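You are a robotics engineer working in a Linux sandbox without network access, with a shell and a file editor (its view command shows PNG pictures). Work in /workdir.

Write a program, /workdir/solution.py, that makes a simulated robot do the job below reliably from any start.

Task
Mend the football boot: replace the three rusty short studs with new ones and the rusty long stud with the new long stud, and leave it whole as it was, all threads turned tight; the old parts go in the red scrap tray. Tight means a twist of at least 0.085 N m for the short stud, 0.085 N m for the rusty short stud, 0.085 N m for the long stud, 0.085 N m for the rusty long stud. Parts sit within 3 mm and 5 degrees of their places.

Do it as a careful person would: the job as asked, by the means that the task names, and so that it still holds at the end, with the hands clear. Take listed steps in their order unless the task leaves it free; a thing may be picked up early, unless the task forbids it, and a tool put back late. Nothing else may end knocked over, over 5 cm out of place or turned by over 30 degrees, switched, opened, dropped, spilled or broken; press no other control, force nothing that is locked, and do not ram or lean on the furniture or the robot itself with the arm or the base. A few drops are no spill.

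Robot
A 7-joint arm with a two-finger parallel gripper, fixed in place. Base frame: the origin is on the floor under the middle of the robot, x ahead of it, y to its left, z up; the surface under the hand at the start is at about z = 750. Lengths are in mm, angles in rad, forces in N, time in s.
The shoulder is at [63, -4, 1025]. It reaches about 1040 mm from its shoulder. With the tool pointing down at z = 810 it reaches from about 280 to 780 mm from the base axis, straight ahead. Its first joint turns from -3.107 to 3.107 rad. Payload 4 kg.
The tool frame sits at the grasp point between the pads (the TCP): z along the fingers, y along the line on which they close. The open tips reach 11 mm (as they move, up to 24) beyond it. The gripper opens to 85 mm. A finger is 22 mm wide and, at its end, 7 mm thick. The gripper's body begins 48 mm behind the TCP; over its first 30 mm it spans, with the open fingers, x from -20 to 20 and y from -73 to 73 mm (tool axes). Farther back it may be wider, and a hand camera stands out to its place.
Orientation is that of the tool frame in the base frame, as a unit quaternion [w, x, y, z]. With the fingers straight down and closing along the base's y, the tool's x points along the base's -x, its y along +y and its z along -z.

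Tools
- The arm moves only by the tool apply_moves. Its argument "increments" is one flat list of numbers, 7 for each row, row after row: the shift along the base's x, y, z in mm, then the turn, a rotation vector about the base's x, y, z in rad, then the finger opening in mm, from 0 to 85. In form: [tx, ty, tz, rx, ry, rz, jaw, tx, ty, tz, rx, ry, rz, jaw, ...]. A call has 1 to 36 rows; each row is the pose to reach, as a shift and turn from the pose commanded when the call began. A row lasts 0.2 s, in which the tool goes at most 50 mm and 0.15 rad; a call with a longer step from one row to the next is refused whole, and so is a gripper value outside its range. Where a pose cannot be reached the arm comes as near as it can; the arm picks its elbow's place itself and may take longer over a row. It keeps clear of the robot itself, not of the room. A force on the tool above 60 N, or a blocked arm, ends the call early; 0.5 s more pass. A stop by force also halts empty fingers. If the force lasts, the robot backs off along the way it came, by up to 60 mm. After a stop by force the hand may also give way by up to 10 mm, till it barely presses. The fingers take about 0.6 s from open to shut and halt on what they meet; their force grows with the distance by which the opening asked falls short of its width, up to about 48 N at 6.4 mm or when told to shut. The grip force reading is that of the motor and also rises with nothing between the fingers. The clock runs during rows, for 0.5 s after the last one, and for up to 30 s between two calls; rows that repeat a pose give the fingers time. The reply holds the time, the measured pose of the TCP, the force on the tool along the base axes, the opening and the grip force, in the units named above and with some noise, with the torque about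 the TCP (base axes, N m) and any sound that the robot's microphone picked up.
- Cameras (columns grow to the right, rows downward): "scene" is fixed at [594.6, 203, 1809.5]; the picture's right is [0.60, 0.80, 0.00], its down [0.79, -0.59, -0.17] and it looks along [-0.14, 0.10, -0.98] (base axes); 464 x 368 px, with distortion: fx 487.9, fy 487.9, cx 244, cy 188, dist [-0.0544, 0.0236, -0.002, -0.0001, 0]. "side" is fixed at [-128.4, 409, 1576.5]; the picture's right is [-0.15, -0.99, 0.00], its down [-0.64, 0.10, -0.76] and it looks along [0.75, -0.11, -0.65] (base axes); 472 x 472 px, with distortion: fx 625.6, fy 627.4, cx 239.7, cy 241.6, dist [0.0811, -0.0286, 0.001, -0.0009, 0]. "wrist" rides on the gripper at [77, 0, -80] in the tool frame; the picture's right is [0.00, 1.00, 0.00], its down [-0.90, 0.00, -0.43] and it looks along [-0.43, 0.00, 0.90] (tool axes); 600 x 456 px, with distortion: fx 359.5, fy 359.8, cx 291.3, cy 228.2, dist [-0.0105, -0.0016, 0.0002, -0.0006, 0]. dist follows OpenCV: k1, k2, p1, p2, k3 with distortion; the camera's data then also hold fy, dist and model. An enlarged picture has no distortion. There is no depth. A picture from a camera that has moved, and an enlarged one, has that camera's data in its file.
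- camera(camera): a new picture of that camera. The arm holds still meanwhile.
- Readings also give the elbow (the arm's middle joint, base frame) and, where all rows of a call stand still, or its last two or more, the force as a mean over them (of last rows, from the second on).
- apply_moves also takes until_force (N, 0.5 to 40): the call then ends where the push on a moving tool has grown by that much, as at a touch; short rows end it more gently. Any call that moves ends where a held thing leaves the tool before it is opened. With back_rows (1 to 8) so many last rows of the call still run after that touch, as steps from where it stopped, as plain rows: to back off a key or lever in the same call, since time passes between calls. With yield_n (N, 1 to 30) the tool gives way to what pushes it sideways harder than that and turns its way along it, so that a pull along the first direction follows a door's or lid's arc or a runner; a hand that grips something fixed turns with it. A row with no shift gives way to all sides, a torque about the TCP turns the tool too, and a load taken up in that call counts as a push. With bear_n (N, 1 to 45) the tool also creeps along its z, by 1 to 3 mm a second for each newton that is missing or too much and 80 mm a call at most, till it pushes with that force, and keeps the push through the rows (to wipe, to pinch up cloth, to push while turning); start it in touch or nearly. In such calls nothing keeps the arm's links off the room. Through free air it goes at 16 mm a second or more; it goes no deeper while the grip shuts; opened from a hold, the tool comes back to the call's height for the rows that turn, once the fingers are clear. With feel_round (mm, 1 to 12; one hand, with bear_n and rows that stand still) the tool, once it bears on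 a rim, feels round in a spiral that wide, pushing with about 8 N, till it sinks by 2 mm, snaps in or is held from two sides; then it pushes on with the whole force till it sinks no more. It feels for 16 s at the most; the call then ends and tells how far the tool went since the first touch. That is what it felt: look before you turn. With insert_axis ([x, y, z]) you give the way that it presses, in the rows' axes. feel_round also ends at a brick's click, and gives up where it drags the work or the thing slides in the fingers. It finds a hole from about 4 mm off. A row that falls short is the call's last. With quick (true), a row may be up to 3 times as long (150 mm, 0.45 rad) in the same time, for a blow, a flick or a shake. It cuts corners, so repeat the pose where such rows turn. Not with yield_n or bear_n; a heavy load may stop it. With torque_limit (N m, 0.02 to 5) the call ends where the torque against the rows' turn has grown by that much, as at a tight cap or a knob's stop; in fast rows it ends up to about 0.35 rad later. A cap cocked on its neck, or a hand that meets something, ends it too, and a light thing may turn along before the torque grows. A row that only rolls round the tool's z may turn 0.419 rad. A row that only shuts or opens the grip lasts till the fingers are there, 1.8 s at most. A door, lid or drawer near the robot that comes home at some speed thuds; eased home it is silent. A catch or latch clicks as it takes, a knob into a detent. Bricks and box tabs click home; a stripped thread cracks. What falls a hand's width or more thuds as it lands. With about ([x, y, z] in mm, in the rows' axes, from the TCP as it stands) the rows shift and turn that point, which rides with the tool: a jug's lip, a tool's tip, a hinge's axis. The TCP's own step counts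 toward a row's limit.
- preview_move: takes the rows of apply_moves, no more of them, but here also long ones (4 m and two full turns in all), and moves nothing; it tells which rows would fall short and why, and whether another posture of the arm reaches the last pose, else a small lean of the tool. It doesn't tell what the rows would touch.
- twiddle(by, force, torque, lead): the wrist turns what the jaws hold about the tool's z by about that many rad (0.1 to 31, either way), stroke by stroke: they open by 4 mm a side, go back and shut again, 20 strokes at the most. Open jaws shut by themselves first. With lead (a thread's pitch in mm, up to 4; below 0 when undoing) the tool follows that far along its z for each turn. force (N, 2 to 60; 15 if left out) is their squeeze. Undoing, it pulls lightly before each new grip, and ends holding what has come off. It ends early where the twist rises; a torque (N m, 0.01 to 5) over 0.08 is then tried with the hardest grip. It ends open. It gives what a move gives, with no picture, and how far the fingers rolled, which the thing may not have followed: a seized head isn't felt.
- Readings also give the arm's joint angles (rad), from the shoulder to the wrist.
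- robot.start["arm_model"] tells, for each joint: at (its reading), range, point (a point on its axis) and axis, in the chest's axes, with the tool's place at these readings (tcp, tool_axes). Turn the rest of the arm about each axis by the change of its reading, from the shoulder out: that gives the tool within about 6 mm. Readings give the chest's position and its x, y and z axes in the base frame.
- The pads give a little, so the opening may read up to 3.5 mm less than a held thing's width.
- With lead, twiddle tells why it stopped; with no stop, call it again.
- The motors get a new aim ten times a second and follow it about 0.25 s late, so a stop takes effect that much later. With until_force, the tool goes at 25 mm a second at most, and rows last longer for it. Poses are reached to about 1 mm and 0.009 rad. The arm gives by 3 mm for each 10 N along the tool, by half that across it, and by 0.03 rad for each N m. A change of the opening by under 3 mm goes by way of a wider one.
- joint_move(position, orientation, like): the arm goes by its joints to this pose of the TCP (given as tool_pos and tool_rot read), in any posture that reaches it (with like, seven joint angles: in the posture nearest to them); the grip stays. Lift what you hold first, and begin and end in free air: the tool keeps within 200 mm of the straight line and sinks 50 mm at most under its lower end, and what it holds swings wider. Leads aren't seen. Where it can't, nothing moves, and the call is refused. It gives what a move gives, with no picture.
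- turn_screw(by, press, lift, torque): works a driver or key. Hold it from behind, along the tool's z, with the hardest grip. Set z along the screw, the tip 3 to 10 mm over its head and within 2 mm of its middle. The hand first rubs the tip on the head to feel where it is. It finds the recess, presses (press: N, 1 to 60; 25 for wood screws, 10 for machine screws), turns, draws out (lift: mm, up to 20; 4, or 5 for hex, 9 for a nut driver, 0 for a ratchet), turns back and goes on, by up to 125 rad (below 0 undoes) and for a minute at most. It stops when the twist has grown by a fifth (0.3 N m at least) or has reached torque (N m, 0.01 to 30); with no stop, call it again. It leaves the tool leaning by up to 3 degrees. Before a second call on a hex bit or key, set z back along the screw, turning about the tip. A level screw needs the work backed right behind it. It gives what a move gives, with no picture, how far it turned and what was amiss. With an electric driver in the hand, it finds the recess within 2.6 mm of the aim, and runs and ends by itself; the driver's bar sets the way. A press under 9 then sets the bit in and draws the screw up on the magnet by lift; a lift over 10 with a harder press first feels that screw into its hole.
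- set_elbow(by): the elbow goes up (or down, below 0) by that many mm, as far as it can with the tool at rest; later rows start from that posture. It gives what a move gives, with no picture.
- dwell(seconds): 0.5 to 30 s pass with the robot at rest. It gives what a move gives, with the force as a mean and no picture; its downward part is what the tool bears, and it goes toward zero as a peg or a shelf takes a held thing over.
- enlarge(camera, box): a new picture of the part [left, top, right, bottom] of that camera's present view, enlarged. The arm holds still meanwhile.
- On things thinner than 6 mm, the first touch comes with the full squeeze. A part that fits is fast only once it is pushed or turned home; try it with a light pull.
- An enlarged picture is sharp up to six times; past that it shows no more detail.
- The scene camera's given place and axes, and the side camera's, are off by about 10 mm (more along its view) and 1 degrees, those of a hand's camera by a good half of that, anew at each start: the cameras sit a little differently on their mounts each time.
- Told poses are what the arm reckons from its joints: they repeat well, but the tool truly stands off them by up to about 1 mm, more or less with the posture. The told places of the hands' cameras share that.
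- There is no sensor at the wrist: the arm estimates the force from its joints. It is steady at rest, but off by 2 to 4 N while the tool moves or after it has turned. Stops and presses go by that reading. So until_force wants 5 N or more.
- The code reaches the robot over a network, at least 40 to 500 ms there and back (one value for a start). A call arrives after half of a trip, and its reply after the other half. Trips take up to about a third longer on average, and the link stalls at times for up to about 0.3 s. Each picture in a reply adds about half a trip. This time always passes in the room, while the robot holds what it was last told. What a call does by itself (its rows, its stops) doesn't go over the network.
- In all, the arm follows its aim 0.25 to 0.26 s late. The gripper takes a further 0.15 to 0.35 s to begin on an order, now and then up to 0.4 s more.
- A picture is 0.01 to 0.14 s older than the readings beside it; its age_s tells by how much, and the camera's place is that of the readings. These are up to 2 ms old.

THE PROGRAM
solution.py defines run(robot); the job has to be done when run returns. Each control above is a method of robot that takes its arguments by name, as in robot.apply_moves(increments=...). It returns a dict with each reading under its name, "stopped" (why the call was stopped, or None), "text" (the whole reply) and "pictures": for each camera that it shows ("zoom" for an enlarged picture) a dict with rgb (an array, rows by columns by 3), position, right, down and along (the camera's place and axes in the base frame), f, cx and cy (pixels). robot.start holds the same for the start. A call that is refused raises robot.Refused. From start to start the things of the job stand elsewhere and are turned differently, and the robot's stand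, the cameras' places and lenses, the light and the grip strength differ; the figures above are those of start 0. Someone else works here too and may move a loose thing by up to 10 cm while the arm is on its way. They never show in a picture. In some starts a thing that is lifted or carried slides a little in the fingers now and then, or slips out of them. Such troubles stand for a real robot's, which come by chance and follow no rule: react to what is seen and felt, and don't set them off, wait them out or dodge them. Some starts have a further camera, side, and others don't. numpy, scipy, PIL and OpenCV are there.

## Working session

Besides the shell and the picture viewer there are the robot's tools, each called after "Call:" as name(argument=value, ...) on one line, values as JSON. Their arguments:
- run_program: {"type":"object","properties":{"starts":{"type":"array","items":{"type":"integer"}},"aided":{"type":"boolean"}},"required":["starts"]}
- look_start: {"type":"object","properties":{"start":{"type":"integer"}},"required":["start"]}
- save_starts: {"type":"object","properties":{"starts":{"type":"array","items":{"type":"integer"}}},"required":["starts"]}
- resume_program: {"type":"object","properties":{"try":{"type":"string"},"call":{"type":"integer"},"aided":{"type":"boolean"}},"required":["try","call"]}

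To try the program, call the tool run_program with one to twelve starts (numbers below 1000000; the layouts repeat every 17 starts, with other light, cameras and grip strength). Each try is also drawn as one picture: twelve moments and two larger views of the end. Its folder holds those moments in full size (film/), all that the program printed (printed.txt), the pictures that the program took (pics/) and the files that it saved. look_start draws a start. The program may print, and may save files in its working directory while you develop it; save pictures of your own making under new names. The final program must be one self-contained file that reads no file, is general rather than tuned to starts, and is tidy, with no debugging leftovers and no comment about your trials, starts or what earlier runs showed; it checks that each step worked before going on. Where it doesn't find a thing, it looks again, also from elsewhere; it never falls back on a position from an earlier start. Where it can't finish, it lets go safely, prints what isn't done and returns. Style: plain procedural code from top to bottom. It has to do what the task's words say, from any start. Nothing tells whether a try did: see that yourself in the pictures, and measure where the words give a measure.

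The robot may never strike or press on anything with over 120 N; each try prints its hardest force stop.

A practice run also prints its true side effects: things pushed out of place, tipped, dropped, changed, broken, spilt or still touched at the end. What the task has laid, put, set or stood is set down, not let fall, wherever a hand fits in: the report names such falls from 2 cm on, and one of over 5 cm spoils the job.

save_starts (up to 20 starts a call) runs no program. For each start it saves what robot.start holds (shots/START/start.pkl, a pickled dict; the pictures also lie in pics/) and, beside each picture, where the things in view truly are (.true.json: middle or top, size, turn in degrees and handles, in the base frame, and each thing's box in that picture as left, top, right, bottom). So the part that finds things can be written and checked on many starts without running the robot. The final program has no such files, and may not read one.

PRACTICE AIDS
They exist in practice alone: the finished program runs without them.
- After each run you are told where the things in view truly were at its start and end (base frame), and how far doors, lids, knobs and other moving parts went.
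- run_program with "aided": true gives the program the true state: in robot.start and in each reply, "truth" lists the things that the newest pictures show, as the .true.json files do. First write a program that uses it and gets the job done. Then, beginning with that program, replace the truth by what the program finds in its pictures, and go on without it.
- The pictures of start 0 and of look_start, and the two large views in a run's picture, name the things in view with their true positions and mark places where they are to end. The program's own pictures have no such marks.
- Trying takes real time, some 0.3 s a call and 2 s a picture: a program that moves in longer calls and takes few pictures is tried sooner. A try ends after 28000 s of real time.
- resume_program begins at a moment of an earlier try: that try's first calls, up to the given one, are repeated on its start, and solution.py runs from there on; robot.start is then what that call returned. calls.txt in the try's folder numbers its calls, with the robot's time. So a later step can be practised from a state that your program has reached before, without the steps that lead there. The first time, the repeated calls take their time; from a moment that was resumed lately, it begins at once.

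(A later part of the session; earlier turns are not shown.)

```bash
cd /workdir && cat src/a_head.py src/b_edges.py src/c_stud.py src/d_move.py
```

```text
"""Replace the rusty studs of a football boot with new ones. Lengths in mm, angles in rad."""
from types import SimpleNamespace

import cv2
import numpy as np
from scipy.spatial import cKDTree
from scipy.spatial.transform import Rotation

DEG = np.pi / 180
UP = np.array([0.0, 0.0, 1.0])
TABLE, TRAY_FLOOR, TRAY_RIM, STAND = 750.0, 754.0, 778.0, 155.0
SHOULDER, UPPER_ARM, FOREARM, TOOL_LENGTH = np.array([60.0, 0.0, 1025.0]), 420.8, 314.3, 309.5

# A stud's frame lies in the underside of its hexagon, with z toward the tip and y across the flats.
FLAT, HEX, SHANK, SHANK_RADIUS, TIP_RADIUS, PITCH = 8.05, 8.0, 6.0, 2.5, 5.3, 0.8
CONE_BASE, TIP_DROP, HEX_LOW = 7.65, 1.1, 0.4
LENGTH = {"short": 16.0, "long": 23.0}
RESTING_TILTS = {"short": (0, 90, 112, 49, 180), "long": (0, 101, 180)}
THREAD = 4.8
TWIST = 0.22

# The hand, in the tool frame.
LENS = np.array([77.0, 0.0, -80.0])
GIVEN_MOUNT = np.array([[0, -0.9025, -0.4307, 77], [1, 0, 0, 0], [0, -0.4307, 0.9025, -80], [0, 0, 0, 1]])
BORDER = 300
SURVEY = 420.0
OPEN, ROOM = 28, 12.0
# The opened hand as rounded prisms: middle x, half x, half y, rounding, middle z, half z, margin.
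HAND = np.array([(0, 11, 21.5, 0, 6, 18.5, 1), (0, 11, 28, 0, 0, 12, 2), (0, 14, 42, 0, -18.5, 6.5, 4),
                 (0, 14, 53, 0, -32.5, 7.5, 4), (0, 14, 60, 0, -47.5, 7.5, 4), (0, 14, 67, 0, -67.5, 12.5, 4),
                 (0, 20, 29, 0, -38, 22, 4), (0, 20, 45, 0, -81.5, 21.5, 4), (0, 0, 0, 38, -122, 19, 4),
                 (0, 0, 0, 46, -250, 110, 4), (83, 18, 13, 0, -104.5, 17.5, 4), (54, 16, 6, 0, -120, 12, 4),
                 (57, 22, 47, 0, -158, 17, 4), (-42.5, 11.5, 18, 0, -103.5, 20.5, 4)])
PAD_HALF, PAD_LONG, PAD_THICK, PAD_SKIN, PAD_CORNER, PAD_GAP = 11.0, 37.3, 6.6, 1.55, 4.85, 0.15


# ---------------------------------------------------------------- geometry

def spin(vector):
    return Rotation.from_rotvec(vector).as_matrix()


def frame(place=(0, 0, 0), turn=np.eye(3)):
    pose = np.eye(4)
    pose[:3, :3], pose[:3, 3] = turn, place
    return pose


def carry(pose, points):
    return np.asarray(points, float) @ pose[:3, :3].T + pose[:3, 3]


def wrap(angle):
    return (angle + np.pi) % (2 * np.pi) - np.pi


def bearing(vector):
    return np.arctan2(vector[1], vector[0])


def azimuth(point):
    return bearing(point - SHOULDER)


def apart(a, b):
    return np.linalg.norm(a - b, axis=-1)


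def unit(vectors):
    return vectors / (np.linalg.norm(vectors, axis=-1, keepdims=True) + 1e-12)


def fingertip(opening):
    """How far the fingertips reach beyond the TCP."""
    return np.sqrt(57.5 ** 2 - (opening / 2 - 5.7) ** 2) - 33.0


def swing_between(a, b):
    """The least rotation, as a vector, that takes one unit vector to another."""
    axis = np.cross(a, b)
    return unit(axis) * np.arctan2(np.linalg.norm(axis), a @ b)


def tilt_of(pose):
    return np.arccos(np.clip(pose[2, 2], -1, 1))


def hand_turn(heading, lean=(0, 0, 0)):
    """The tool pointing down with its camera toward heading, then leaned by a rotation vector."""
    return spin(lean) @ spin(heading * UP) @ np.diag([1.0, -1, -1])


def pitched(heading, pitch):
    """The tool leaned in the plane of its camera; a pitch above zero raises the camera."""
    return hand_turn(heading, level(heading - 90 * DEG) * pitch)


def heading_and_lean(pose):
    lean = swing_between(-UP, pose[:3, 2])
    return bearing(spin(-lean) @ pose[:3, 0]), lean


def shifted(pose, shift):
    return frame(shift) @ pose


def turned(pose, pivot, angle):
    """The pose turned about the upright through a pivot."""
    return frame(pivot, spin(angle * UP)) @ shifted(pose, -pivot)


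def level(angle):
    return np.array([np.cos(angle), np.sin(angle), 0.0])


# ---------------------------------------------------------------- pictures and edge models

def project(shot, points):
    local = (points - shot["pose"][:3, 3]) @ shot["pose"][:3, :3]
    return shot["centre"] + shot["f"] * local[..., :2] / local[..., 2:]


def on_level(shot, pixels, height):
    """Where the rays through these pixels meet a level plane."""
    flat = (np.asarray(pixels, float) - shot["centre"]) / shot["f"]
    rays = np.concatenate([flat, np.ones_like(flat[..., :1])], -1) @ shot["pose"][:3, :3].T
    eye = shot["pose"][:3, 3]
    return eye + rays * (height - eye[2]) / rays[..., 2:]


def sample(image, pixels):
    pixels = np.asarray(pixels, np.float32)
    return cv2.remap(image, pixels[..., 0], pixels[..., 1], cv2.INTER_LINEAR)


def edges(shot):
    """Thin edges as vectors of twice their normal's angle, of length near 1 where they are clear."""
    if "edges" not in shot:
        light = np.log(shot["rgb"].astype(np.float32) + 30)
        fine, coarse = (cv2.GaussianBlur(light, (0, 0), blur) for blur in (1.3, 4.0))
        gx, gy, bx, by = (cv2.Sobel(image, -1, *order, scale=1 / 8)
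                          for image in (fine, fine - coarse) for order in ((1, 0), (0, 1)))
        c, s = (gx * gx - gy * gy).mean(2), (2 * gx * gy).mean(2)
        size, angle = np.hypot(c, s), np.arctan2(s, c) / 2
        sharp = np.clip((gx * bx + gy * by).mean(2) - 0.2 * size, 0, size)
        floor = 4 * np.median(size) + 1e-6
        v, u = np.indices(size.shape, dtype=np.float32)
        for side in (-1, 1):
            sharp *= size >= cv2.remap(size, u + side * np.cos(angle), v + side * np.sin(angle), cv2.INTER_LINEAR)
        shot["edges"] = np.dstack([np.cos(2 * angle), np.sin(2 * angle)]) * (sharp / (sharp + floor))[..., None]
    return shot["edges"]


def strokes(lines, spacing=0.5):
    """Points along straight lines, each given by its two ends, and their directions."""
    points, tangents = [], []
    for a, b in np.asarray(lines, float):
        count = max(1, round(np.linalg.norm(b - a) / spacing))
        points.append(a + np.outer((np.arange(count) + 0.5) / count, b - a))
        tangents.append(np.tile(unit(b - a), (count, 1)))
    return np.concatenate(points), np.concatenate(tangents)


def ring(radius, height, sides=36):
    angles = np.linspace(0, 2 * np.pi, sides + 1)
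    corners = np.c_[radius * np.cos(angles), radius * np.sin(angles), np.full(sides + 1, height)]
    return list(zip(corners[:-1], corners[1:]))


def drawn(shot, outline, pose):
    """A model's edge points in view: their places in the model, their pixels and their normals."""
    points, tangents = outline(shot, pose)
    pixels = project(shot, carry(pose, points))
    along = unit(project(shot, carry(pose, points + 0.1 * tangents)) - pixels)
    return points, pixels, along[:, ::-1] * [-1, 1]


def doubled(normals):
    return np.c_[normals[:, 0] ** 2 - normals[:, 1] ** 2, 2 * normals[:, 0] * normals[:, 1]]


def profile(shot, pixels, normals, offsets):
    """How well the picture's edges agree with each model point, at offsets along its normal."""
    if "soft" not in shot:
        shot["soft"] = cv2.GaussianBlur(edges(shot), (0, 0), 1.0) * 2.5
    found = sample(shot["soft"], pixels[:, None] + offsets[:, None] * normals[:, None])
    return (found * doubled(normals)[:, None]).sum(2)


def slide(shots, outline, pose, reach, rise=0.0, blur=3.0):
    """Try a model's outline on the pictures, shifted by up to reach mm on the level and rise mm up or down.
    Returns the best score and its pose for each height."""
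    across, heights = np.arange(-reach, reach + 0.1, 0.6), np.arange(-rise, rise + 0.1, 1.5)
    shifts = np.stack(np.meshgrid(heights, across, across, indexing="ij")[::-1], -1).reshape(len(heights), -1, 3)
    scores = np.zeros(shifts.shape[:2])
    for shot in shots:
        if blur not in shot:
            small = cv2.GaussianBlur(edges(shot), (0, 0), blur)[::2, ::2] * 2.5 * blur
            shot[blur] = cv2.copyMakeBorder(small, *[BORDER] * 4, cv2.BORDER_CONSTANT)
        points, pixels, normals = drawn(shot, outline, pose)
        middle, cells = carry(pose, points.mean(0)), np.round(pixels / 2).astype(int) + BORDER
        low, high = cells.min(0), cells.max(0) + 1
        moves = (project(shot, middle + shifts) - project(shot, middle)) / 2
        margin = int(abs(moves).max()) + 1
        if min(low) >= margin and all(high + margin <= shot[blur].shape[1::-1]):
            stencil = np.zeros((*(high - low)[::-1], 2), np.float32)
            np.add.at(stencil, tuple((cells - low).T[::-1]), doubled(normals) / len(cells))
            window = shot[blur][low[1] - margin:high[1] + margin, low[0] - margin:high[0] + margin]
            scores += sample(cv2.matchTemplate(window, stencil, cv2.TM_CCORR), moves + margin)
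    return [(row.max(), shifted(pose, shift[row.argmax()])) for row, shift in zip(scores, shifts)]


def snap(shots, outline, pose, freedom, reaches=(8, 5, 3, 2, 2)):
    """Pull a model onto the edges of the pictures. Each row of freedom is a likely shift and turn
    about the model's origin, in base axes. Returns the pose and the share of the outline found."""
    freedom, start = np.asarray(freedom, float), pose

    def moved(amounts):
        step = amounts @ freedom
        return frame(start[:3, 3] + step[:3], spin(step[3:]) @ start[:3, :3])

    amounts = np.zeros(len(freedom))
    for reach in reaches:
        offsets = np.arange(-reach, reach + 0.1, 0.25)
        slopes, gaps, weights = [], [], []
        for shot in shots:
            points, pixels, normals = drawn(shot, outline, moved(amounts))
            fit = profile(shot, pixels, normals, offsets) * (1 - 0.3 * (offsets / reach) ** 2)
            gaps.append(offsets[fit.argmax(1)])
            weights.append(np.clip(fit.max(1), 0, 1) ** 2)
            nudged = [project(shot, carry(moved(amounts + e), points)) for e in 0.01 * np.eye(len(freedom))]
            slopes.append(100 * ((np.array(nudged) - pixels) * normals).sum(2).T)
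        slopes, gaps, weights = map(np.concatenate, (slopes, gaps, weights))
        step = np.zeros(len(freedom))
        for _ in range(6):
            weighted = slopes.T * 0.1 * weights / (1 + ((gaps - slopes @ step) / (0.35 * reach)) ** 2)
            step = np.linalg.solve(weighted @ slopes + np.eye(len(step)), weighted @ gaps - amounts)
        amounts = amounts + step
    found = [profile(shot, *drawn(shot, outline, moved(amounts))[1:], np.linspace(-1.5, 1.5, 7)) for shot in shots]
    return moved(amounts), float(np.clip(np.concatenate(found).max(1), -1, 1).mean())


def pad_outline(shot, pose):
    """The edges of the two finger pads that the hand camera sees, from the camera's given place."""
    end, bend = fingertip(shot["opening"]), PAD_CORNER
    top, lines = end - PAD_LONG, []
    brow = (PAD_HALF - 0.16 * bend, end - 0.46 * bend)
    for side in (-1, 1):
        face, skin, back = side * (shot["opening"] / 2 + PAD_GAP + np.array([0, PAD_SKIN, PAD_THICK]))
        lines += [((PAD_HALF, y, top), (PAD_HALF, y, end - bend)) for y in (face, skin, back)]
        lines += [((x, face, z), (x, back, z)) for x, z in ((PAD_HALF, top), brow, brow)]
        lines += [((PAD_HALF - bend, face, end), (bend - PAD_HALF, face, end)),
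                  ((-PAD_HALF, face, end - bend), (-PAD_HALF, face, top)),
                  ((-PAD_HALF, face, top), (PAD_HALF, face, top))]
    points, tangents = strokes(lines)
    return points - LENS, tangents


def stud_outline(kind):
    """The outline function of a short or a long stud."""
    length, corner, base = LENGTH[kind], FLAT / np.cos(30 * DEG), CONE_BASE
    slope = (base - TIP_RADIUS) / (length - TIP_DROP - HEX)
    upper, lower = ring(corner, HEX, 6), ring(corner, HEX_LOW, 6)
    lines = upper + lower + [(a[0], b[0]) for a, b in zip(upper, lower)]
    fixed = strokes(lines + ring(base, HEX) + ring(TIP_RADIUS, length - TIP_DROP) + ring(SHANK_RADIUS, -SHANK, 18))
    flats = np.array([[0, 1], [0.866, 0.5], [0.866, -0.5]]).T

    def outline(shot, pose):
        eye = carry(np.linalg.inv(pose), shot["pose"][:3, 3])
        flanks = []
        for radius, low, high, taper in ((base, HEX, length - TIP_DROP, slope), (SHANK_RADIUS, -SHANK, 0, 0)):
            graze = np.arccos(np.clip((radius - taper * (eye[2] - low)) / np.hypot(*eye[:2]), -1, 1))
            for angle in bearing(eye) + np.array([-graze, graze]):
                out = np.array([np.cos(angle), np.sin(angle), 0])
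                flanks.append((radius * out + low * UP, (radius - taper * (high - low)) * out + high * UP))
        points, tangents = map(np.concatenate, zip(fixed, strokes(flanks)))
        sight = points[:, None] + unit(eye - points)[:, None] * np.arange(1, 22, 1.2)[:, None]
        z, across = sight[..., 2], np.hypot(sight[..., 0], sight[..., 1])
        solid = (z > 0) & (z < HEX) & (abs(sight[..., :2] @ flats).max(-1) < FLAT - 0.1)
        solid |= (z >= HEX) & (z < length - TIP_DROP) & (across < base - slope * (z - HEX) - 0.1)
        solid |= (z > -SHANK) & (z <= 0) & (across < SHANK_RADIUS - 0.1)
        return points[~solid.any(1)], tangents[~solid.any(1)]

    return outline


# ---------------------------------------------------------------- moving the arm

class Trouble(Exception):
    """A step did not work."""


def measured(reply):
    return frame(reply["tool_pos"], Rotation.from_quat(np.roll(reply["tool_rot"], -1)).as_matrix())


def take_reply(job, reply):
    job.reply, job.aim = reply, measured(reply)
    return reply


def way(start, end, bulge=np.zeros(3), roll=0.0):
    """Poses from start to end, along a line or a bow, turning so that the last joint, at about roll to begin with,
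    stays in its range."""
    (h0, lean0), (h1, lean1) = heading_and_lean(start), heading_and_lean(end)
    a, b = start[:3, 3], end[:3, 3]
    swing = wrap(h1 - h0)
    if abs(swing) > 0.3:
        swing = wrap(h1 - azimuth(b)) - roll - wrap(h0 - azimuth(a) - roll) + wrap(azimuth(b) - azimuth(a))
    length, angle = apart(a, b) + 4 * np.linalg.norm(bulge), abs(swing) + apart(lean0, lean1)
    count = int(max(length / 30, angle / 0.13)) + 1
    return [frame(a + t * (b - a) + 4 * t * (1 - t) * bulge, hand_turn(h0 + t * swing, lean0 + t * (lean1 - lean0)))
            for t in np.arange(1, count + 1) / count]


def increments(start, poses, jaw):
    return [float(value) for pose in poses for value in (
        *(pose[:3, 3] - start[:3, 3]), *Rotation.from_matrix(pose[:3, :3] @ start[:3, :3].T).as_rotvec(), jaw)]


def follow(job, poses, **options):
    """Run through the poses. Returns why the arm stopped early, or None."""
    for first in range(0, len(poses), 20):
        part = poses[first:first + 20]
        reply = job.robot.apply_moves(increments=increments(job.aim, part, job.jaw), **options)
        job.reply, job.aim = reply, measured(reply) if reply["stopped"] else part[-1]
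        if reply["stopped"]:
            return reply["stopped"]


def set_jaw(job, opening):
    job.jaw = opening
    follow(job, [job.aim])


def way_to(job, target, bulge=np.zeros(3)):
    return way(job.aim, target, bulge, job.reply["joint angles"][6])


def go(job, target, bulge=np.zeros(3), exact=False, **options):
    """A move through free air; an exact one is corrected by the measured pose."""
    for _ in range(3 if exact else 1):
        stopped = follow(job, way_to(job, target, bulge) + [target], **options)
        job.aim = measured(job.reply)
        miss = apart(job.aim[:3, 3], target[:3, 3])
        if stopped or miss > 10:
            raise Trouble("the arm stopped on its way: %s" % stopped)
        if miss < 0.4:
            return


def straighten(job, pose):
    """Go to a pose in free air by the joints, with the elbow straight up."""
    toward = azimuth(pose[:3, 3])
    like = [toward, 0.4, 0, 1.4, 0, 1.3, wrap(heading_and_lean(pose)[0] - toward)]
    turn = np.roll(Rotation.from_matrix(pose[:3, :3]).as_quat(), 1)
    take_reply(job, job.robot.joint_move(position=pose[:3, 3].tolist(), orientation=turn.tolist(),
                                         like=[float(angle) for angle in like]))


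def as_shot(picture):
    axes = Rotation.from_matrix(np.array([picture["right"], picture["down"], picture["along"]]).T).as_matrix()
    return {"rgb": np.asarray(picture["rgb"], np.uint8), "pose": frame(picture["position"], axes),
            "f": picture["f"], "centre": np.array([picture["cx"], picture["cy"]])}


def photo(job, point=None, span=0.0):
    """An undistorted picture from the hand camera: its whole view, or span mm around a point."""
    lens = job.lens
    size = np.array(lens["rgb"].shape[1::-1], float)
    box, corner = size, np.zeros(2)
    if point is not None:
        view = dict(lens, pose=measured(job.reply) @ job.mount)
        wide = span * lens["f"] / np.linalg.norm(point - view["pose"][:3, 3])
        box = size * np.clip(wide / size[0], 1 / 6, 1)
        corner = np.clip(project(view, point) - box / 2, 0, size - box)
    reply = job.robot.enlarge(camera="wrist", box=[int(v) for v in (*corner, *(corner + box))])
    shot = as_shot(reply["pictures"]["zoom"])
    shot["tool"] = shot["pose"] @ np.linalg.inv(GIVEN_MOUNT)
    shot["pose"] = shot["tool"] @ job.mount
    return shot


def calibrate(job):
    """Find how the hand camera really sits, from its view of the finger pads."""
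    shots = []
    for opening in (58, 38, 18):
        set_jaw(job, opening)
        take_reply(job, job.robot.dwell(seconds=0.5))
        shot = photo(job, carry(job.aim, [0, 0, 2]), opening + 55)
        shots.append(dict(shot, pose=GIVEN_MOUNT, opening=job.reply["width"]))
    tries = [slide(shots[1:], pad_outline, frame(LENS + (x, y, z)), 6, blur=4.0)[0]
             for x in range(-30, 31, 10) for y in range(-20, 21, 10) for z in range(-32, 33, 4)]
    _, guess = max(tries, key=lambda found: found[0])
    pose, score = snap(shots, pad_outline, guess, np.diag([8, 8, 8, 0.012, 0.012, 0.012]), (16, 12, 8, 8, 5, 3, 2, 2))
    if score > 0.6:
        job.mount = frame(LENS) @ np.linalg.inv(pose) @ GIVEN_MOUNT
    return score > 0.6
```

```bash
cd /workdir && cat src/e_scene.py src/f_clear.py src/g_look.py
```

```text
# ---------------------------------------------------------------- finding things

def tints(rgb, white):
    """Per pixel: how much redder than green and how much bluer than red it is, in logs, with white as neutral."""
    light = np.log(rgb.astype(np.float32) + 4) - white
    return light[..., 0] - light[..., 1], light[..., 2] - light[..., 0]


def white_of(shots):
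    light = np.log(np.concatenate([shot["rgb"][::4, ::4].reshape(-1, 3) for shot in shots]) + 4.0)
    light = light[light.mean(1) > np.median(light)]
    return np.median(light - light.mean(1, keepdims=True), axis=0).astype(np.float32)


def find_stripe(shot):
    """The blue stripe on the white sole, as a frame with x pointing away from the robot; or None."""
    blue = cv2.GaussianBlur(tints(shot["rgb"], white_of([shot]))[1], (0, 0), 0.7) > 0.35
    grey = shot["rgb"].min(2).astype(float)
    _, labels, stats, _ = cv2.connectedComponentsWithStats(blue.astype(np.uint8))
    best, best_score = None, 0.75
    for label in 1 + np.flatnonzero(stats[1:, cv2.CC_STAT_AREA] > 40):
        points = on_level(shot, np.argwhere(labels == label)[:, ::-1], TABLE + STAND)
        middle = points.mean(0)
        spread, axes = np.linalg.eigh(np.cov(points[:, :2].T))
        wide, long = np.sqrt(12 * abs(spread))
        if 60 < long < 115 and wide < 0.22 * long:
            pose = frame(middle, spin(UP * bearing(axes[:, 0] * np.sign(axes[:, 0] @ middle[:2]))))
            beside = project(shot, carry(pose, [(x, y, 0) for x in (-15, 15) for y in range(-30, 31, 10)]))
            score = np.percentile(sample(grey, beside[None]), 25) / np.percentile(grey, 80)
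            if score > best_score:
                best, best_score = pose, score
    return best


def overhead(place, heading):
    """The tool's pose with the hand camera looking straight down on a place, from well above the bench."""
    turn = pitched(heading, 25.5 * DEG)
    return frame([place[0], place[1], TABLE + SURVEY] - turn @ LENS, turn)


def sweep(job, nearer, half_length):
    """A row of overlapping pictures along the boot."""
    set_jaw(job, 0 if job.held else 85)
    shots, stops = [], np.arange(-half_length, half_length + 1, 30)
    if carry(np.linalg.inv(job.boot), job.aim[:3, 3])[1] > 0:
        stops = stops[::-1]
    for index, along in enumerate(stops):
        place = carry(job.boot, [-nearer - 70 + 45 * (index % 3), along, 0])
        travel(job, overhead(place, bearing(job.boot[:3, 0])))
        shots.append(photo(job))
    set_jaw(job, 0 if job.held else OPEN)
    return shots


def beyond_fingers(shots):
    """The pixels that the fingers do not cover in a row of pictures."""
    dark = np.max([shot["rgb"].max(2) for shot in shots], axis=0) < 0.75 * np.median(shots[0]["rgb"])
    return cv2.dilate(dark.astype(np.uint8), np.ones((9, 9))) == 0


def point_cloud(shots):
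    """Points on the edges of whatever stands on the bench, by matching neighbouring pictures level by level."""
    free, looks = beyond_fingers(shots), []
    for shot in shots:
        light, slopes = np.log(shot["rgb"].astype(np.float32) + 30).mean(2), []
        for blur in (0.9, 2.2):
            soft = cv2.GaussianBlur(light, (0, 0), blur)
            slope = np.dstack([cv2.Sobel(soft, -1, *order, scale=blur / 8) for order in ((1, 0), (0, 1))])
            slopes.append(slope / (np.linalg.norm(slope, axis=2, keepdims=True) + 0.02))
        looks.append(np.dstack(slopes) * free[..., None])
    heights = TABLE + SURVEY - 1 / np.linspace(1 / (SURVEY + 10), 1 / (SURVEY - 260), 160)
    clouds = []
    for index, shot in enumerate(shots):
        pixels = np.argwhere((np.linalg.norm(edges(shot), axis=2) > 0.5) & free)[::2, ::-1][:30000]
        mine = looks[index][pixels[:, 1], pixels[:, 0]]
        points = on_level(shot, pixels, heights[:, None, None]).astype(np.float32)
        fits = []
        for other in sorted(range(len(shots)), key=lambda other: abs(other - index))[1:7]:
            gap = sample(looks[other], project(shots[other], points)) - mine
            fits.append(np.maximum(1 - np.einsum("hpc,hpc->hp", gap, gap) / (mine ** 2).sum(1), 0))
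        fits = np.sort(fits, axis=0)[2:].mean(0)
        fits = fits[:, cKDTree(pixels).query(pixels, 6)[1]].mean(2)
        best = fits.argmax(0)
        rival = np.where(abs(np.arange(len(heights))[:, None] - best) > 6, fits, 0).max(0)
        sure = (fits.max(0) > 0.5) & (fits.max(0) > rival + 0.1)
        weights = np.where(abs(np.arange(len(heights))[:, None] - best) <= 2, fits, 0)[:, sure] ** 4
        clouds.append(on_level(shot, pixels[sure], (heights @ weights / weights.sum(0))[:, None]))
    cloud = np.concatenate(clouds)
    cloud = cloud[sum(cKDTree(part).query(cloud, distance_upper_bound=3)[0] < 3 for part in clouds) >= 3]
    return cloud[cKDTree(cloud).query(cloud, [14])[0][:, 0] < 5]


def lumps(cloud, low, high):
    """The middles of the small dense clusters that stand up between two heights, the densest first."""
    cloud, found = cloud[(cloud[:, 2] > low) & (cloud[:, 2] < high)], []
    tree = cKDTree(cloud[:, :2])
    counts = tree.query_ball_point(cloud[:, :2], 9, return_length=True)
    while counts.max(initial=0) > 40:
        middle = cloud[counts.argmax()]
        for _ in range(3):
            members = cloud[tree.query_ball_point(middle[:2], 11)]
            middle = members.mean(0)
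        counts[counts.argmax()] = counts[tree.query_ball_point(middle[:2], 20)] = 0
        if members[:, 2].std() > 2 and all(np.linalg.norm(middle - other) > 15 for other in found):
            found.append(middle)
    return found



# ---------------------------------------------------------------- keeping clear

def thinned(points):
    """One point for each 6 mm cube that holds any."""
    cells = (points // 6).astype(np.int64) @ [2 ** 40, 2 ** 20, 1]
    _, group, counts = np.unique(cells, return_inverse=True, return_counts=True)
    return np.stack([np.bincount(group, column) / counts for column in points.T], 1)


def obstacles(cloud, floor=TABLE + 8):
    """The points seen and the hidden space under them. A fourth column gives the leeway that grows with the depth."""
    solid = np.concatenate([np.c_[cloud - depth * UP, np.full(len(cloud), 0.15 * depth)] for depth in range(0, 81, 8)])
    solid = solid[solid[:, 2] > floor]
    return solid[np.unique((solid[:, :3] // 4).astype(np.int64) @ [2 ** 40, 2 ** 20, 1], return_index=True)[1]]


def without(cloud, place):
    return cloud[apart(cloud, place) > 20]


def clearance(points, poses, enough=0.0):
    """The least gap, up to ROOM, that the hand keeps from the obstacles and the table at these poses.
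    It stops at a gap that is not enough."""
    middle_x, half_x, half_y, rounding, middle_z, half_z, margin = HAND.T
    least = ROOM
    for pose in poses:
        local = (points[:, :3] - pose[:3, 3]) @ pose[:3, :3]
        close = (abs(local[:, 0] - 25) < 100) & (abs(local[:, 1]) < 90) & (local[:, 2] < 45)
        x, y, z = local[close].T[..., None]
        x, y, z = abs(x - middle_x) - half_x, abs(y) - half_y, abs(z - middle_z) - half_z
        beside = np.hypot(np.maximum(x, 0), np.maximum(y, 0)) + np.minimum(np.maximum(x, y), 0) - rounding
        gaps = np.where(z > 0, np.hypot(np.maximum(beside, 0), z), beside) - margin + points[close, 3:]
        rise = pose[2]
        lowest = (rise[3] + rise[0] * middle_x + rise[2] * middle_z - abs(rise[:3]) @ [half_x, half_y, half_z]
                  - rounding * np.hypot(*rise[:2]))
        least = min(least, gaps.min(initial=ROOM), (lowest - margin - TABLE)[2:].min())
        if least <= enough:
            break
    return least


def roll_of(pose):
    """About how far the last joint is from the middle of its range."""
    return wrap(heading_and_lean(pose)[0] - azimuth(pose[:3, 3]))


def arm_shape(pose):
    """With the elbow up: the wrist's distance from the shoulder, and the directions of the upper arm and forearm."""
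    wrist = carry(pose, [0, 0, -TOOL_LENGTH]) - SHOULDER
    span = np.linalg.norm(wrist)
    rise = np.arccos(np.clip((span ** 2 + UPPER_ARM ** 2 - FOREARM ** 2) / (2 * span * UPPER_ARM), -1, 1))
    upper = spin(level(bearing(wrist) - 90 * DEG) * rise) @ unit(wrist)
    return span, upper, unit(wrist - UPPER_ARM * upper)


def in_reach(pose):
    """Whether the arm, with its elbow up, reaches a pose within the ranges of its elbow and wrist."""
    span, _, forearm = arm_shape(pose)
    return 255 < span < 730 and abs(roll_of(pose)) < 168 * DEG and forearm @ pose[:3, 2] > np.cos(2.0)


def awkward(pose):
    """Whether the upper arm leans back or the wrist is straight; there the elbow tends to swing round."""
    _, upper, forearm = arm_shape(pose)
    return upper @ level(azimuth(pose[:3, 3])) < 0.15 or forearm @ pose[:3, 2] > np.cos(0.25)


def mind_elbow(job):
    """If the elbow has swung round, bring it back, high over the bench."""
    if abs(job.reply["joint angles"][2]) > 1.4:
        toward = azimuth(job.aim[:3, 3])
        high = frame(SHOULDER + 460 * level(toward) + 70 * UP, hand_turn(toward))
        follow(job, way_to(job, high))
        straighten(job, high)


def travel(job, target):
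    """Go to a pose over the things on the bench, on the flattest bow that is clear."""
    mind_elbow(job)
    points = obstacles(job.cloud)
    inward = UP - level(azimuth((job.aim[:3, 3] + target[:3, 3]) / 2))
    bows = []
    for bulge in (0 * UP, 30 * UP, 35 * inward, 70 * UP, 80 * inward, 130 * UP):
        poses = way_to(job, target, bulge)[:-1]
        gap = clearance(points, [shifted(pose, drop * UP) for pose in poses for drop in (0, -8)])
        bows.append((gap > 0, all(map(in_reach, poses)), gap, bulge))
        if bows[-1][:3] == (True, True, ROOM):
            break
    clear, _, _, bulge = max(bows, key=lambda bow: bow[:3])
    if not clear:
        raise Trouble("there is no clear way")
    go(job, target, bulge)


def route(job, pose, slant, inward):
    """The poses on the way down to a pose: at travelling height, near it, just over it and there.
    The way is upright, or slants toward the tool's own axis or toward the robot."""
    over = shifted(pose, 10 * UP)
    back = unit(UP - slant * (pose[:3, 2] + UP) - inward * level(azimuth(pose[:3, 3])))
    climb = max(25, (job.sole + 70 - over[2, 3]) / back[2])
    return [shifted(over, climb * back), shifted(over, 25 * back), over, pose]


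def plan(job, points, options):
    """Choose among options, each a cost and the poses of some work, by the room that they leave.
    Returns the routes to the first and to the last pose of the best one."""
    found = []
    for cost, poses in sorted(options, key=lambda option: option[0]):
        enough = max(found[-1][0] + cost, 0) if len(found) == 8 else 0
        if enough >= ROOM:
            break
        if not all(map(in_reach, poses)) or clearance(points, poses, enough) <= enough:
            continue
        choices = []
        for slants in ((0, 0), (0, 0.35), (0.5, 0), (1, 0)):
            routes = [route(job, pose, *slants) for pose in (poses[0], poses[-1])]
            passed = poses + [pose for far, _, over, _ in routes[:len(poses)] for pose in [over] + way(over, far)]
            if all(map(in_reach, passed)):
                choices.append((clearance(points, passed, enough), routes))
        gap, routes = max(choices, key=lambda choice: choice[0], default=(0, None))
        if gap > enough:
            found = sorted(found + [(gap - cost, routes)], key=lambda choice: -choice[0])[:8]
    mind_elbow(job)
    for _, routes in found:
        poses = way_to(job, routes[0][0])[::-4][::-1] + routes[0][1:] + routes[1][::-1]
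        if "fall short" not in job.robot.preview_move(increments=increments(job.aim, poses, job.jaw))["text"]:
            return routes
    raise Trouble("the hand finds no room")


def leave(job):
    """Go back up the route that the hand came down."""
    poses, job.route = [job.aim], job.route or []
    for pose in job.route[::-1]:
        if pose[2, 3] > job.aim[2, 3] + 3:
            poses += way(poses[-1], frame(pose[:3, 3], job.aim[:3, :3]))
    job.route = None
    follow(job, poses + poses[-1:])
    job.aim = measured(job.reply)


# ---------------------------------------------------------------- looking at studs and the tray

def redness(job, shot):
    return cv2.GaussianBlur(tints(shot["rgb"], job.white)[0], (0, 0), 1)


def red_map(job, shots, middle, half):
    """A 2 mm grid on the level of the tray's rim, and how many of the pictures show red at each point."""
    x, y = np.mgrid[-half:half:2, -half:half:2]
    grid = np.dstack([middle[0] + x, middle[1] + y, np.full(x.shape, TRAY_RIM)])
    return grid, np.sum([sample(redness(job, shot), project(shot, grid)) > 0.6 for shot in shots], axis=0)


def survey(job, nearer=0.0, half_length=300.0):
    """Map the bench: its obstacles, the sole's height, the tray and the places where loose studs may be."""
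    shots = sweep(job, nearer, half_length)
    cloud, job.white = point_cloud(shots), white_of(shots)
    x, y, _ = carry(np.linalg.inv(job.boot), cloud).T
    top = cloud[(abs(x) < 75) & (abs(y) < 170) & (cloud[:, 2] > TABLE + STAND / 2)]
    if len(top) < 200:
        raise Trouble("the boot is not where it seemed to be")
    job.sole = 2.0 * np.bincount((top[:, 2] / 2).round().astype(int)).argmax()
    job.on_sole = lumps(top, job.sole + 8, job.sole + 35)
    places = lumps(cloud[x < 80], TABLE + 6, TABLE + 45)
    if len(job.cloud):
        fresh = cloud[cKDTree(job.cloud).query(cloud)[0] > 6]
        places = lumps(fresh, TABLE + 4, job.sole + 35)[:5] + places
    job.spots = []
    for place in places:
        if all(apart(place, other.place) > 22 for other in job.spots + job.sockets):
            job.spots.append(SimpleNamespace(place=place, stud=None))
    job.cloud = thinned(cloud)
    grid, votes = red_map(job, shots, job.boot[:3, 3], 500)
    votes = cv2.GaussianBlur(votes.astype(np.float32), (0, 0), 12)
    job.tray = grid.reshape(-1, 3)[votes.argmax()]


def viewpoints(job, place):
    """Poses from which the hand camera has a clear sight of a place, each with its line of sight."""
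    points, heading, views = obstacles(without(job.cloud, place), place[2] + 10), azimuth(place), []
    ahead = hand_turn(heading) @ [-np.sin(13 * DEG), 0, np.cos(13 * DEG)]
    for lean, side in [(0, 0)] + [(lean, side) for lean in (15, 30) for side in (90, -90, 45, 135, -45, -135, 0, 180)]:
        sight = spin(level(heading + side * DEG) * lean * DEG) @ -UP
        turn = spin(swing_between(ahead, sight)) @ hand_turn(heading)
        pose = frame(place + sight * (job.sole + 200 - place[2]) / sight[2] - turn @ LENS, turn)
        if in_reach(pose) and clearance(points, [pose]) == ROOM:
            hiding = np.count_nonzero(np.linalg.norm(np.cross(points[:, :3] - place, sight), axis=1) < 13)
            views.append((min(hiding, 20) * 3 + lean / 4 + 20 * awkward(pose), pose, sight))
    if len(views) < 2:
        raise Trouble("the camera cannot get a view")
    return sorted(views, key=lambda view: view[0])


def identify(job, shots, place):
    """The stud that the pictures show near a place, standing or lying; or None."""
    best = SimpleNamespace(score=0.0, weight=-np.inf)
    for tilt, kind in sorted((tilt, kind) for kind in LENGTH for tilt in RESTING_TILTS[kind]):
        if tilt > 0 and best.score > 0.58:
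            break
        outline, guesses = stud_outline(kind), []
        for yaw in range(0, 360, 10) if tilt % 180 else range(0, 60, 6):
            turn = Rotation.from_euler("ZYZ", [yaw, tilt, 30], degrees=True).as_matrix()
            guesses += slide(shots, outline, frame(place - 7 * turn[:, 2], turn), 17, 10.5)
        for _ in range(4):
            _, guess = max(guesses, key=lambda guess: guess[0])
            guesses = [other for other in guesses if apart(other[1][:3, 3], guess[:3, 3]) > 2.5]
            pose, score = snap(shots, outline, guess, np.diag([3, 3, 3, 0, 0, 0.15])[[0, 1, 2, 5]])
            weight = (score - 0.3) * sum(len(outline(shot, pose)[0]) for shot in shots)
            if weight > best.weight:
                best = SimpleNamespace(score=score, weight=weight, pose=pose, kind=kind)
    if best.score < 0.45:
        return None
    body = carry(best.pose, np.mgrid[-3:4, -3:4, 4:13].reshape(1, 3, -1).transpose(0, 2, 1))
    best.redness = np.mean([np.median(sample(redness(job, shot), project(shot, body))) for shot in shots])
    best.rusty = best.redness > 0.2
    best.place = carry(best.pose, 7 * UP)
    beside = best.place + np.array([ends[0] for ends in ring(15, -8)])[None]
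    best.in_tray = np.mean([sample(redness(job, shot), project(shot, beside)) > 0.6 for shot in shots]) > 0.5
    return best


def look(job, place):
    """Look at a place from two sides, and from two others if nothing shows. Returns the stud that is there, or None."""
    costs, poses, sights = map(np.array, zip(*viewpoints(job, place)))
    for _ in range(2):
        pairs = costs + costs[:, None] + abs(np.arccos(np.clip(sights @ sights.T, -1, 1)) / DEG - 30)
        np.fill_diagonal(pairs, np.inf)
        pair, shots = list(np.unravel_index(pairs.argmin(), pairs.shape)), []
        for pose in sorted(poses[pair], key=lambda pose: apart(pose[:3, 3], job.aim[:3, 3])):
            travel(job, pose)
            shots.append(photo(job, place, 85))
        stud = identify(job, shots, place)
        if stud:
            return stud
        costs[pair] += 40


def loose_studs(job):
    """The spots that hold a loose stud, one after another: first those already mapped, then after mapping anew."""
    for count, area in ((6, None), (12, (0, 300)), (24, (110, 420))):
        if area:
            survey(job, *area)
        for spot in sorted(job.spots[:count], key=lambda spot: spot.place @ job.boot[:3, 0]):
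            spot.stud = spot.stud or look(job, spot.place)
            if spot.stud is None:
                job.spots = [other for other in job.spots if other is not spot]
            elif not area and apart(spot.stud.place, spot.place) > 10:
                break
            else:
                yield spot
    raise Trouble("the stud that is wanted is nowhere in sight")
```

```bash
cd /workdir && cat src/h_hand.py src/i_job.py src/z_run.py
```

```text
# ---------------------------------------------------------------- holding studs

def hexagon_height(tilt):
    """How high the middle of a stud's hexagon is over the lowest part of that hexagon."""
    return FLAT * np.sin(tilt) + HEX / 2 * abs(np.cos(tilt))


def grip(pose, heading, pitch, gap=0.8, depth=None):
    """The tool's pose with the pads on a stud's hexagon and their lower corner gap mm over that hexagon's lowest part.
    With depth, the pads end that far past the hexagon's middle."""
    turn, side, high = pitched(heading, pitch), 1 if pitch >= 0 else -1, hexagon_height(tilt_of(pose)) - gap
    beyond = -PAD_HALF * np.cos(2 * pitch) * abs(np.cos(2 * pitch))
    if depth:
        beyond = (depth - high * np.cos(pitch)) / np.sin(pitch)
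    corner = carry(pose, HEX / 2 * UP) - high * UP + side * beyond * level(heading)
    return frame(corner - turn @ [-side * PAD_HALF, 0, fingertip(16)], turn)


def grips(pose, to_stand):
    """The grips on a loose stud, each with its cost. If it is to be stood up, those that allow it come first."""
    tilt, shankward = tilt_of(pose) / DEG, bearing(-pose[:3, 2])
    if 10 < tilt < 170:
        options = [(15 + abs(pitch) / 4, grip(pose, shankward + flip, pitch * DEG))
                   for flip in (0, np.pi) for pitch in range(-40, 61, 10)]
        options += [((tilt - pitch) / 10, grip(pose, shankward, pitch * DEG, depth=2))
                    for pitch in range(63, 40, -4) if to_stand and tilt - pitch < 40]
    else:
        best = 60 if to_stand and tilt > 170 else 0
        options = [(abs(pitch - best) / 12 + abs((twist + 30) % 60 - 30) / 10,
                    grip(pose, bearing(pose[:3, 0]) + twist * DEG, pitch * DEG))
                   for twist in range(0, 360, 6) for pitch in (-20, -10, 0, 6, 12, 20, 30, 40, 50, 60, 66)]
    return [(cost + abs(roll_of(tool)), [tool]) for cost, tool in options]


def around(job, stud):
    """The obstacles that matter to a hand on this stud."""
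    return obstacles(without(job.cloud, stud.place), carry(stud.pose, HEX / 2 * UP)[2] + 3)


def take_hold(job, stud, options):
    """Come down on a stud by the best of the grips, aim anew from close by, and shut the fingers."""
    (far, near, over, there), _ = plan(job, around(job, stud), options)
    travel(job, far)
    job.route = [far, near, over]
    go(job, near, until_force=15)
    shots, outline = [photo(job, stud.place, 60)], stud_outline(stud.kind)
    _, guess = slide(shots, outline, stud.pose, 9)[0]
    pose, score = snap(shots, outline, guess, np.diag([3, 3, 0, 0, 0, 0.1])[[0, 1, 5]])
    if score < 0.35:
        raise Trouble("the stud is no longer there")
    fix = pose @ np.linalg.inv(stud.pose)
    job.route[2] = fix @ over
    go(job, fix @ over, exact=True, until_force=15)
    go(job, fix @ there, exact=True, until_force=15)
    hold = np.linalg.inv(job.aim) @ pose
    hold[1, 3] = 0
    stud.pose, stud.hold, job.held = pose, hold, stud
    set_jaw(job, 0)
    feel_hold(job)
    if job.reply["width"] < 17:
        stud.hold = hold @ frame(turn=spin(UP * wrap(6 * (bearing(hold[1, :2]) - 90 * DEG)) / 6))


def feel_hold(job):
    if not 13 < job.reply["width"] < 20.5:
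        job.held = None
        raise Trouble("the fingers do not hold the stud")


def let_go(job):
    job.held = None
    set_jaw(job, OPEN)
    leave(job)


def see_hold(job):
    """Look how the stud sits between the fingers."""
    feel_hold(job)
    stud = job.held
    shot = photo(job, carry(job.aim @ stud.hold, 7 * UP), 50)
    shot["pose"], outline, fits = job.mount, stud_outline(stud.kind), []
    for pitch in np.arange(-30, 31, 10) * DEG:
        guess = frame(carry(stud.hold, HEX / 2 * UP), spin([0, pitch, 0]) @ stud.hold[:3, :3]) @ frame(-HEX / 2 * UP)
        freedom = [(1, 0, 0, 0, 0, 0), (0, 0, 1, 0, 0, 0), (0, 0, 0, *0.1 * guess[:3, 2])]
        pose, score = snap([shot], outline, guess, freedom, (24, 16, 8, 5, 3, 2))
        fits.append((score - 0.1 * (abs(pitch) > 0.1), pose))
    score, pose = max(fits, key=lambda fit: fit[0])
    if score > 0.35 and abs(pose - stud.hold)[:3].max() > 1.5:
        stud.hold = pose


def bring(job, points, options):
    """Carry the held stud to where the best of the options takes it, and lower it till it touches.
    Returns how far short of that place it touched, and the option's way out."""
    (far, near, over, there), out = plan(job, points, options)
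    target = there @ job.held.hold
    travel(job, far)
    feel_hold(job)
    job.route = [far, near, over]
    go(job, near, until_force=15)
    see_hold(job)
    pose = target @ np.linalg.inv(job.held.hold)
    if apart(pose[:3, :3], there[:3, :3]).max() > 12 * DEG:
        raise Trouble("the stud has turned in the fingers")
    go(job, shifted(pose, 9 * UP), exact=True, until_force=15)
    if not follow(job, [shifted(job.aim, -1.1 * step * UP) for step in range(1, 21)], until_force=8):
        raise Trouble("the stud touches nothing")
    feel_hold(job)
    return job.aim[2, 3] - pose[2, 3], out


def pick_up(job, spot):
    """Lift the loose stud at a spot."""
    take_hold(job, spot.stud, grips(spot.stud.pose, not spot.stud.rusty))
    job.spots = [other for other in job.spots if other is not spot]
    job.cloud = without(job.cloud, spot.stud.place)
    leave(job)
    see_hold(job)


def upright_pitch(stud):
    """The tool's pitch at which the held stud stands upright."""
    return np.arctan2(stud.hold[0, 2], -stud.hold[2, 2])


def set_aside(job):
    """Lay the held stud on the bare bench, if possible so that the hand can take it by a grip that stands it up."""
    stud, tilt, options = job.held, RESTING_TILTS[job.held.kind][1] * DEG, []
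    centre, points = carry(stud.hold, HEX / 2 * UP), obstacles(job.cloud)
    for place in carry(job.boot, [(x, y, 0) for x in (-170, -130, -90) for y in range(-160, 161, 40)]):
        place[2] = TABLE + hexagon_height(tilt)
        if apart(points[:, :2], place[:2]).min() < 45:
            continue
        for roll in np.arange(-150, 151, 30) * DEG:
            pitch = min(wrap(upright_pitch(stud) + np.array([tilt, -tilt])), key=abs)
            turn = pitched(azimuth(place) + roll, pitch)
            tool = frame(place - turn @ centre, turn)
            laid = tool @ stud.hold
            regrip = grip(laid, bearing(-laid[:3, 2]), 63 * DEG, depth=2)
            descent = way(regrip, shifted(regrip, 210 * UP)) + [regrip]
            blocked = not all(map(in_reach, descent)) or clearance(points, descent) < 6
            options.append((20 * blocked + abs(roll) / 2 + abs(roll_of(regrip)), [tool]))
    bring(job, points, options)
    job.spots = [SimpleNamespace(place=carry(job.aim @ stud.hold, 7 * UP), stud=None)] + job.spots
    let_go(job)


# ---------------------------------------------------------------- the steps of the job

def in_socket(job, socket):
    """The stud that stands in a socket, or None."""
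    stud = look(job, socket.place)
    if stud and tilt_of(stud.pose) < 10 * DEG and apart(stud.place[:2], socket.place[:2]) < 4:
        return stud


def turn_stud(job, stud, way_round, **options):
    """Grip a stud on the boot and turn it out (way_round -1) till it comes off, or in (1) till it will not budge."""
    poses = [grip(stud.pose, heading, 0, job.boss + 2.5 - stud.pose[2, 3])
             for heading in bearing(stud.pose[:3, 0]) + np.arange(6) * 60 * DEG]
    take_hold(job, stud, [(5 * abs(roll_of(pose) - way_round * 70 * DEG), [pose]) for pose in poses])
    job.held, place = None, np.r_[stud.pose[:2, 3], poses[0][2, 3]]
    for turns in range(1, 13):
        reply = job.robot.twiddle(by=way_round * 2 * np.pi, force=30, lead=way_round * PITCH, **options)
        take_reply(job, reply)
        if "has come off" in reply["text"]:
            return
        if "rose to the torque" in reply["text"] and way_round > 0 and reply["fingers rolled"] < 0.15:
            return
        if reply["width"] < 20:
            raise Trouble("the fingers have lost the stud")
        job.jaw = OPEN
        upright = hand_turn(heading_and_lean(job.aim)[0])
        go(job, frame(place + (way_round < 0) * min(turns * PITCH, THREAD) * UP, upright), exact=True)
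    raise Trouble("the stud turns without end")


def unscrew(job, stud):
    turn_stud(job, stud, -1)
    job.held, job.jaw = stud, 0
    leave(job)
    see_hold(job)


def see_tray(job):
    """Look into the tray. Returns a grid over it, the mask of its bare inside, and the room at each point."""
    travel(job, viewpoints(job, job.tray)[0][1])
    grid, red = red_map(job, [photo(job)], job.tray, 170)
    room = 2 * cv2.distanceTransform(red.astype(np.uint8), cv2.DIST_L2, 5)
    if room.max() < 12:
        raise Trouble("the tray is not in sight")
    labels = cv2.connectedComponents(red.astype(np.uint8))[1]
    inside = labels == labels.flat[room.argmax()]
    job.tray = grid[inside].mean(0)
    return grid, inside, room


def scrap(job):
    """Set the held stud down on a bare part of the tray's floor."""
    grid, inside, room = see_tray(job)
    feel_hold(job)
    costs = np.where(inside & (room >= 12), np.maximum(24 - room, 0) / 2 - apart(grid, job.tray) / 50, np.inf)
    options, centre = [], carry(job.held.hold, HEX / 2 * UP)
    while costs.min() < np.inf and len(options) < 1600:
        cost, spot = costs.min(), grid.reshape(-1, 3)[costs.argmin()]
        costs[apart(grid, spot) < 12] = np.inf
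        for roll in range(-150, 151, 30):
            for pitch in (0, 15, -15, 30, -30, 45):
                turn = pitched(azimuth(spot) + roll * DEG, pitch * DEG)
                options.append((cost + abs(pitch) / 4 + abs(roll) / 100,
                                [frame([*spot[:2], TRAY_FLOOR + 10] - turn @ centre, turn)]))
    walls = grid[(cv2.dilate(inside.astype(np.uint8), np.ones((3, 3))) > 0) & ~inside]
    short, _ = bring(job, obstacles(np.concatenate([job.cloud[job.cloud[:, 2] > TRAY_RIM + 10], walls])), options)
    if short > 7:
        raise Trouble("the stud is not on the tray's floor")
    place = carry(job.aim, centre)
    let_go(job)
    grid, inside, _ = see_tray(job)
    if cv2.pointPolygonTest(cv2.convexHull(grid[inside][:, :2].astype(np.float32)), place[:2].tolist(), True) < 3:
        raise Trouble("the tray has been moved")


def fetch(job, kind):
    """Take a new stud so that the hand can stand it upright, laying it down anew if it lies awkwardly."""
    for _ in range(3):
        pick_up(job, next(spot for spot in loose_studs(job) if spot.stud.kind == kind and not spot.stud.rusty))
        if -42 * DEG < upright_pitch(job.held) < 70 * DEG:
            return
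        set_aside(job)
    raise Trouble("the new stud cannot be stood up")


def start_thread(job, socket):
    """Put the held stud's shank into a socket and turn it till its thread takes."""
    stroke, options = np.linspace(0, -60 * DEG, 4), []
    seat = np.r_[socket.place[:2], job.boss]
    for yaw in np.arange(0, 360, 10) * DEG:
        poses = [frame(seat + THREAD * UP, spin((yaw + angle) * UP)) @ np.linalg.inv(job.held.hold) for angle in stroke]
        if abs(roll_of(poses[-1]) - roll_of(poses[0])) < np.pi:
            options.append((abs(roll_of(poses[0])) + abs(roll_of(poses[-1])), poses))
    short, out = bring(job, obstacles(without(job.cloud, socket.place), job.boss + 4), options)
    if abs(short) > 4:
        raise Trouble("the stud does not find the socket")
    pressed = [turned(shifted(job.aim, -2 * UP), seat, angle) for angle in np.linspace(0, stroke[-1], 10)]
    job.route = out[:3]
    follow(job, pressed + pressed[-1:])
    rest = measured(job.reply)
    follow(job, [shifted(rest, lift * UP) for lift in (2, 4, 6, 6)])
    if measured(job.reply)[2, 3] > rest[2, 3] + 3:
        raise Trouble("the thread has not taken")
    follow(job, [rest] * 2)
    let_go(job)


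def take_out(job, socket):
    """Get a socket's rusty stud into the tray, from wherever it is by now."""
    stud = job.held or in_socket(job, socket)
    if not stud:
        for spot in loose_studs(job):
            if spot.stud.rusty and not spot.stud.in_tray:
                pick_up(job, spot)
                break
            if sum(bool(other.stud and other.stud.rusty and other.stud.in_tray) for other in job.spots) > job.scrapped:
                break
    elif not job.held:
        unscrew(job, stud)
    if job.held:
        scrap(job)
    job.scrapped += 1


def put_in(job, socket):
    """Get a new stud into a socket and turn it tight, from wherever that has got to."""
    if job.held:
        set_aside(job)
    stud = in_socket(job, socket)
    if stud and stud.rusty:
        raise Trouble("the rusty stud is still in the socket")
    if not stud:
        fetch(job, socket.kind)
        start_thread(job, socket)
        stud = in_socket(job, socket)
    if not stud:
        raise Trouble("the new stud is not in its socket")
    turn_stud(job, stud, 1, torque=TWIST)
    let_go(job)
    stud = in_socket(job, socket)
    if not stud:
        raise Trouble("the new stud is not in its socket")
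    if stud.pose[2, 3] > job.boss + 2.5:
        unscrew(job, stud)
        raise Trouble("the new stud jammed before it was seated")


def find_boot(job):
    """The boot's frame, from the fixed camera or else from the hand camera over one part of the bench after another."""
    boot = find_stripe(as_shot(job.robot.camera(camera="scene")["pictures"]["scene"]))
    for toward in np.array([0, 30, -30, 60, -60]) * DEG:
        if boot is None:
            straighten(job, overhead(SHOULDER + 480 * level(toward), toward))
            boot = find_stripe(photo(job))
    if boot is None:
        raise Trouble("the boot is not in sight")
    return boot


def get_ready(job):
    """Find the boot, check the hand camera, map the bench and find the rusty studs."""
    job.boot = find_boot(job)
    straighten(job, overhead(carry(job.boot, [job.rng.uniform(-110, -60), 0, 0]), bearing(job.boot[:3, 0])))
    if not calibrate(job):
        raise Trouble("the fingers are not seen well")
    survey(job)
    studs = [stud for stud in (look(job, place) for place in job.on_sole) if stud]
    if sorted(stud.kind for stud in studs if stud.rusty) != ["long", "short", "short", "short"]:
        raise Trouble("the four rusty studs are not all in sight")
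    job.sockets, job.boss = studs, np.median([stud.pose[2, 3] for stud in studs])


def park(job):
    travel(job, overhead(carry(job.boot, [-150, 0, 0]), bearing(job.boot[:3, 0])))


def persist(job, step, *arguments):
    """Do a step; where it goes wrong, back off, map the bench anew and try again. Returns whether it worked."""
    for attempt in range(7):
        try:
            if attempt and job.sockets:
                survey(job)
            step(job, *arguments)
            return True
        except (Trouble, job.robot.Refused) as trouble:
            print("%s: %s" % (step.__name__.replace("_", " "), trouble))
            if not job.held:
                set_jaw(job, OPEN)
            leave(job)
    return False


def new_job(robot):
    job = SimpleNamespace(robot=robot, jaw=85, mount=GIVEN_MOUNT, lens=as_shot(robot.start["pictures"]["wrist"]),
                          cloud=np.zeros((0, 3)), sockets=[], scrapped=0, held=None, route=None,
                          rng=np.random.default_rng(0))
    take_reply(job, robot.start)
    return job


def run(robot):
    job = new_job(robot)
    if not persist(job, get_ready):
        print("Not done: no stud is replaced.")
        return
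    for socket in sorted((socket for socket in job.sockets if socket.rusty), key=lambda socket: LENGTH[socket.kind]):
        for step, lack in ((take_out, "its rusty stud is not in the tray"), (put_in, "it has no tight new stud")):
            if not persist(job, step, socket):
                print("Not done for the %s stud's socket at %s: %s." % (socket.kind, socket.place.round(), lack))
            if job.held and not persist(job, set_aside):
                print("Not done: there is no place to put the held stud, so the work ends here.")
                return
    persist(job, park)
```

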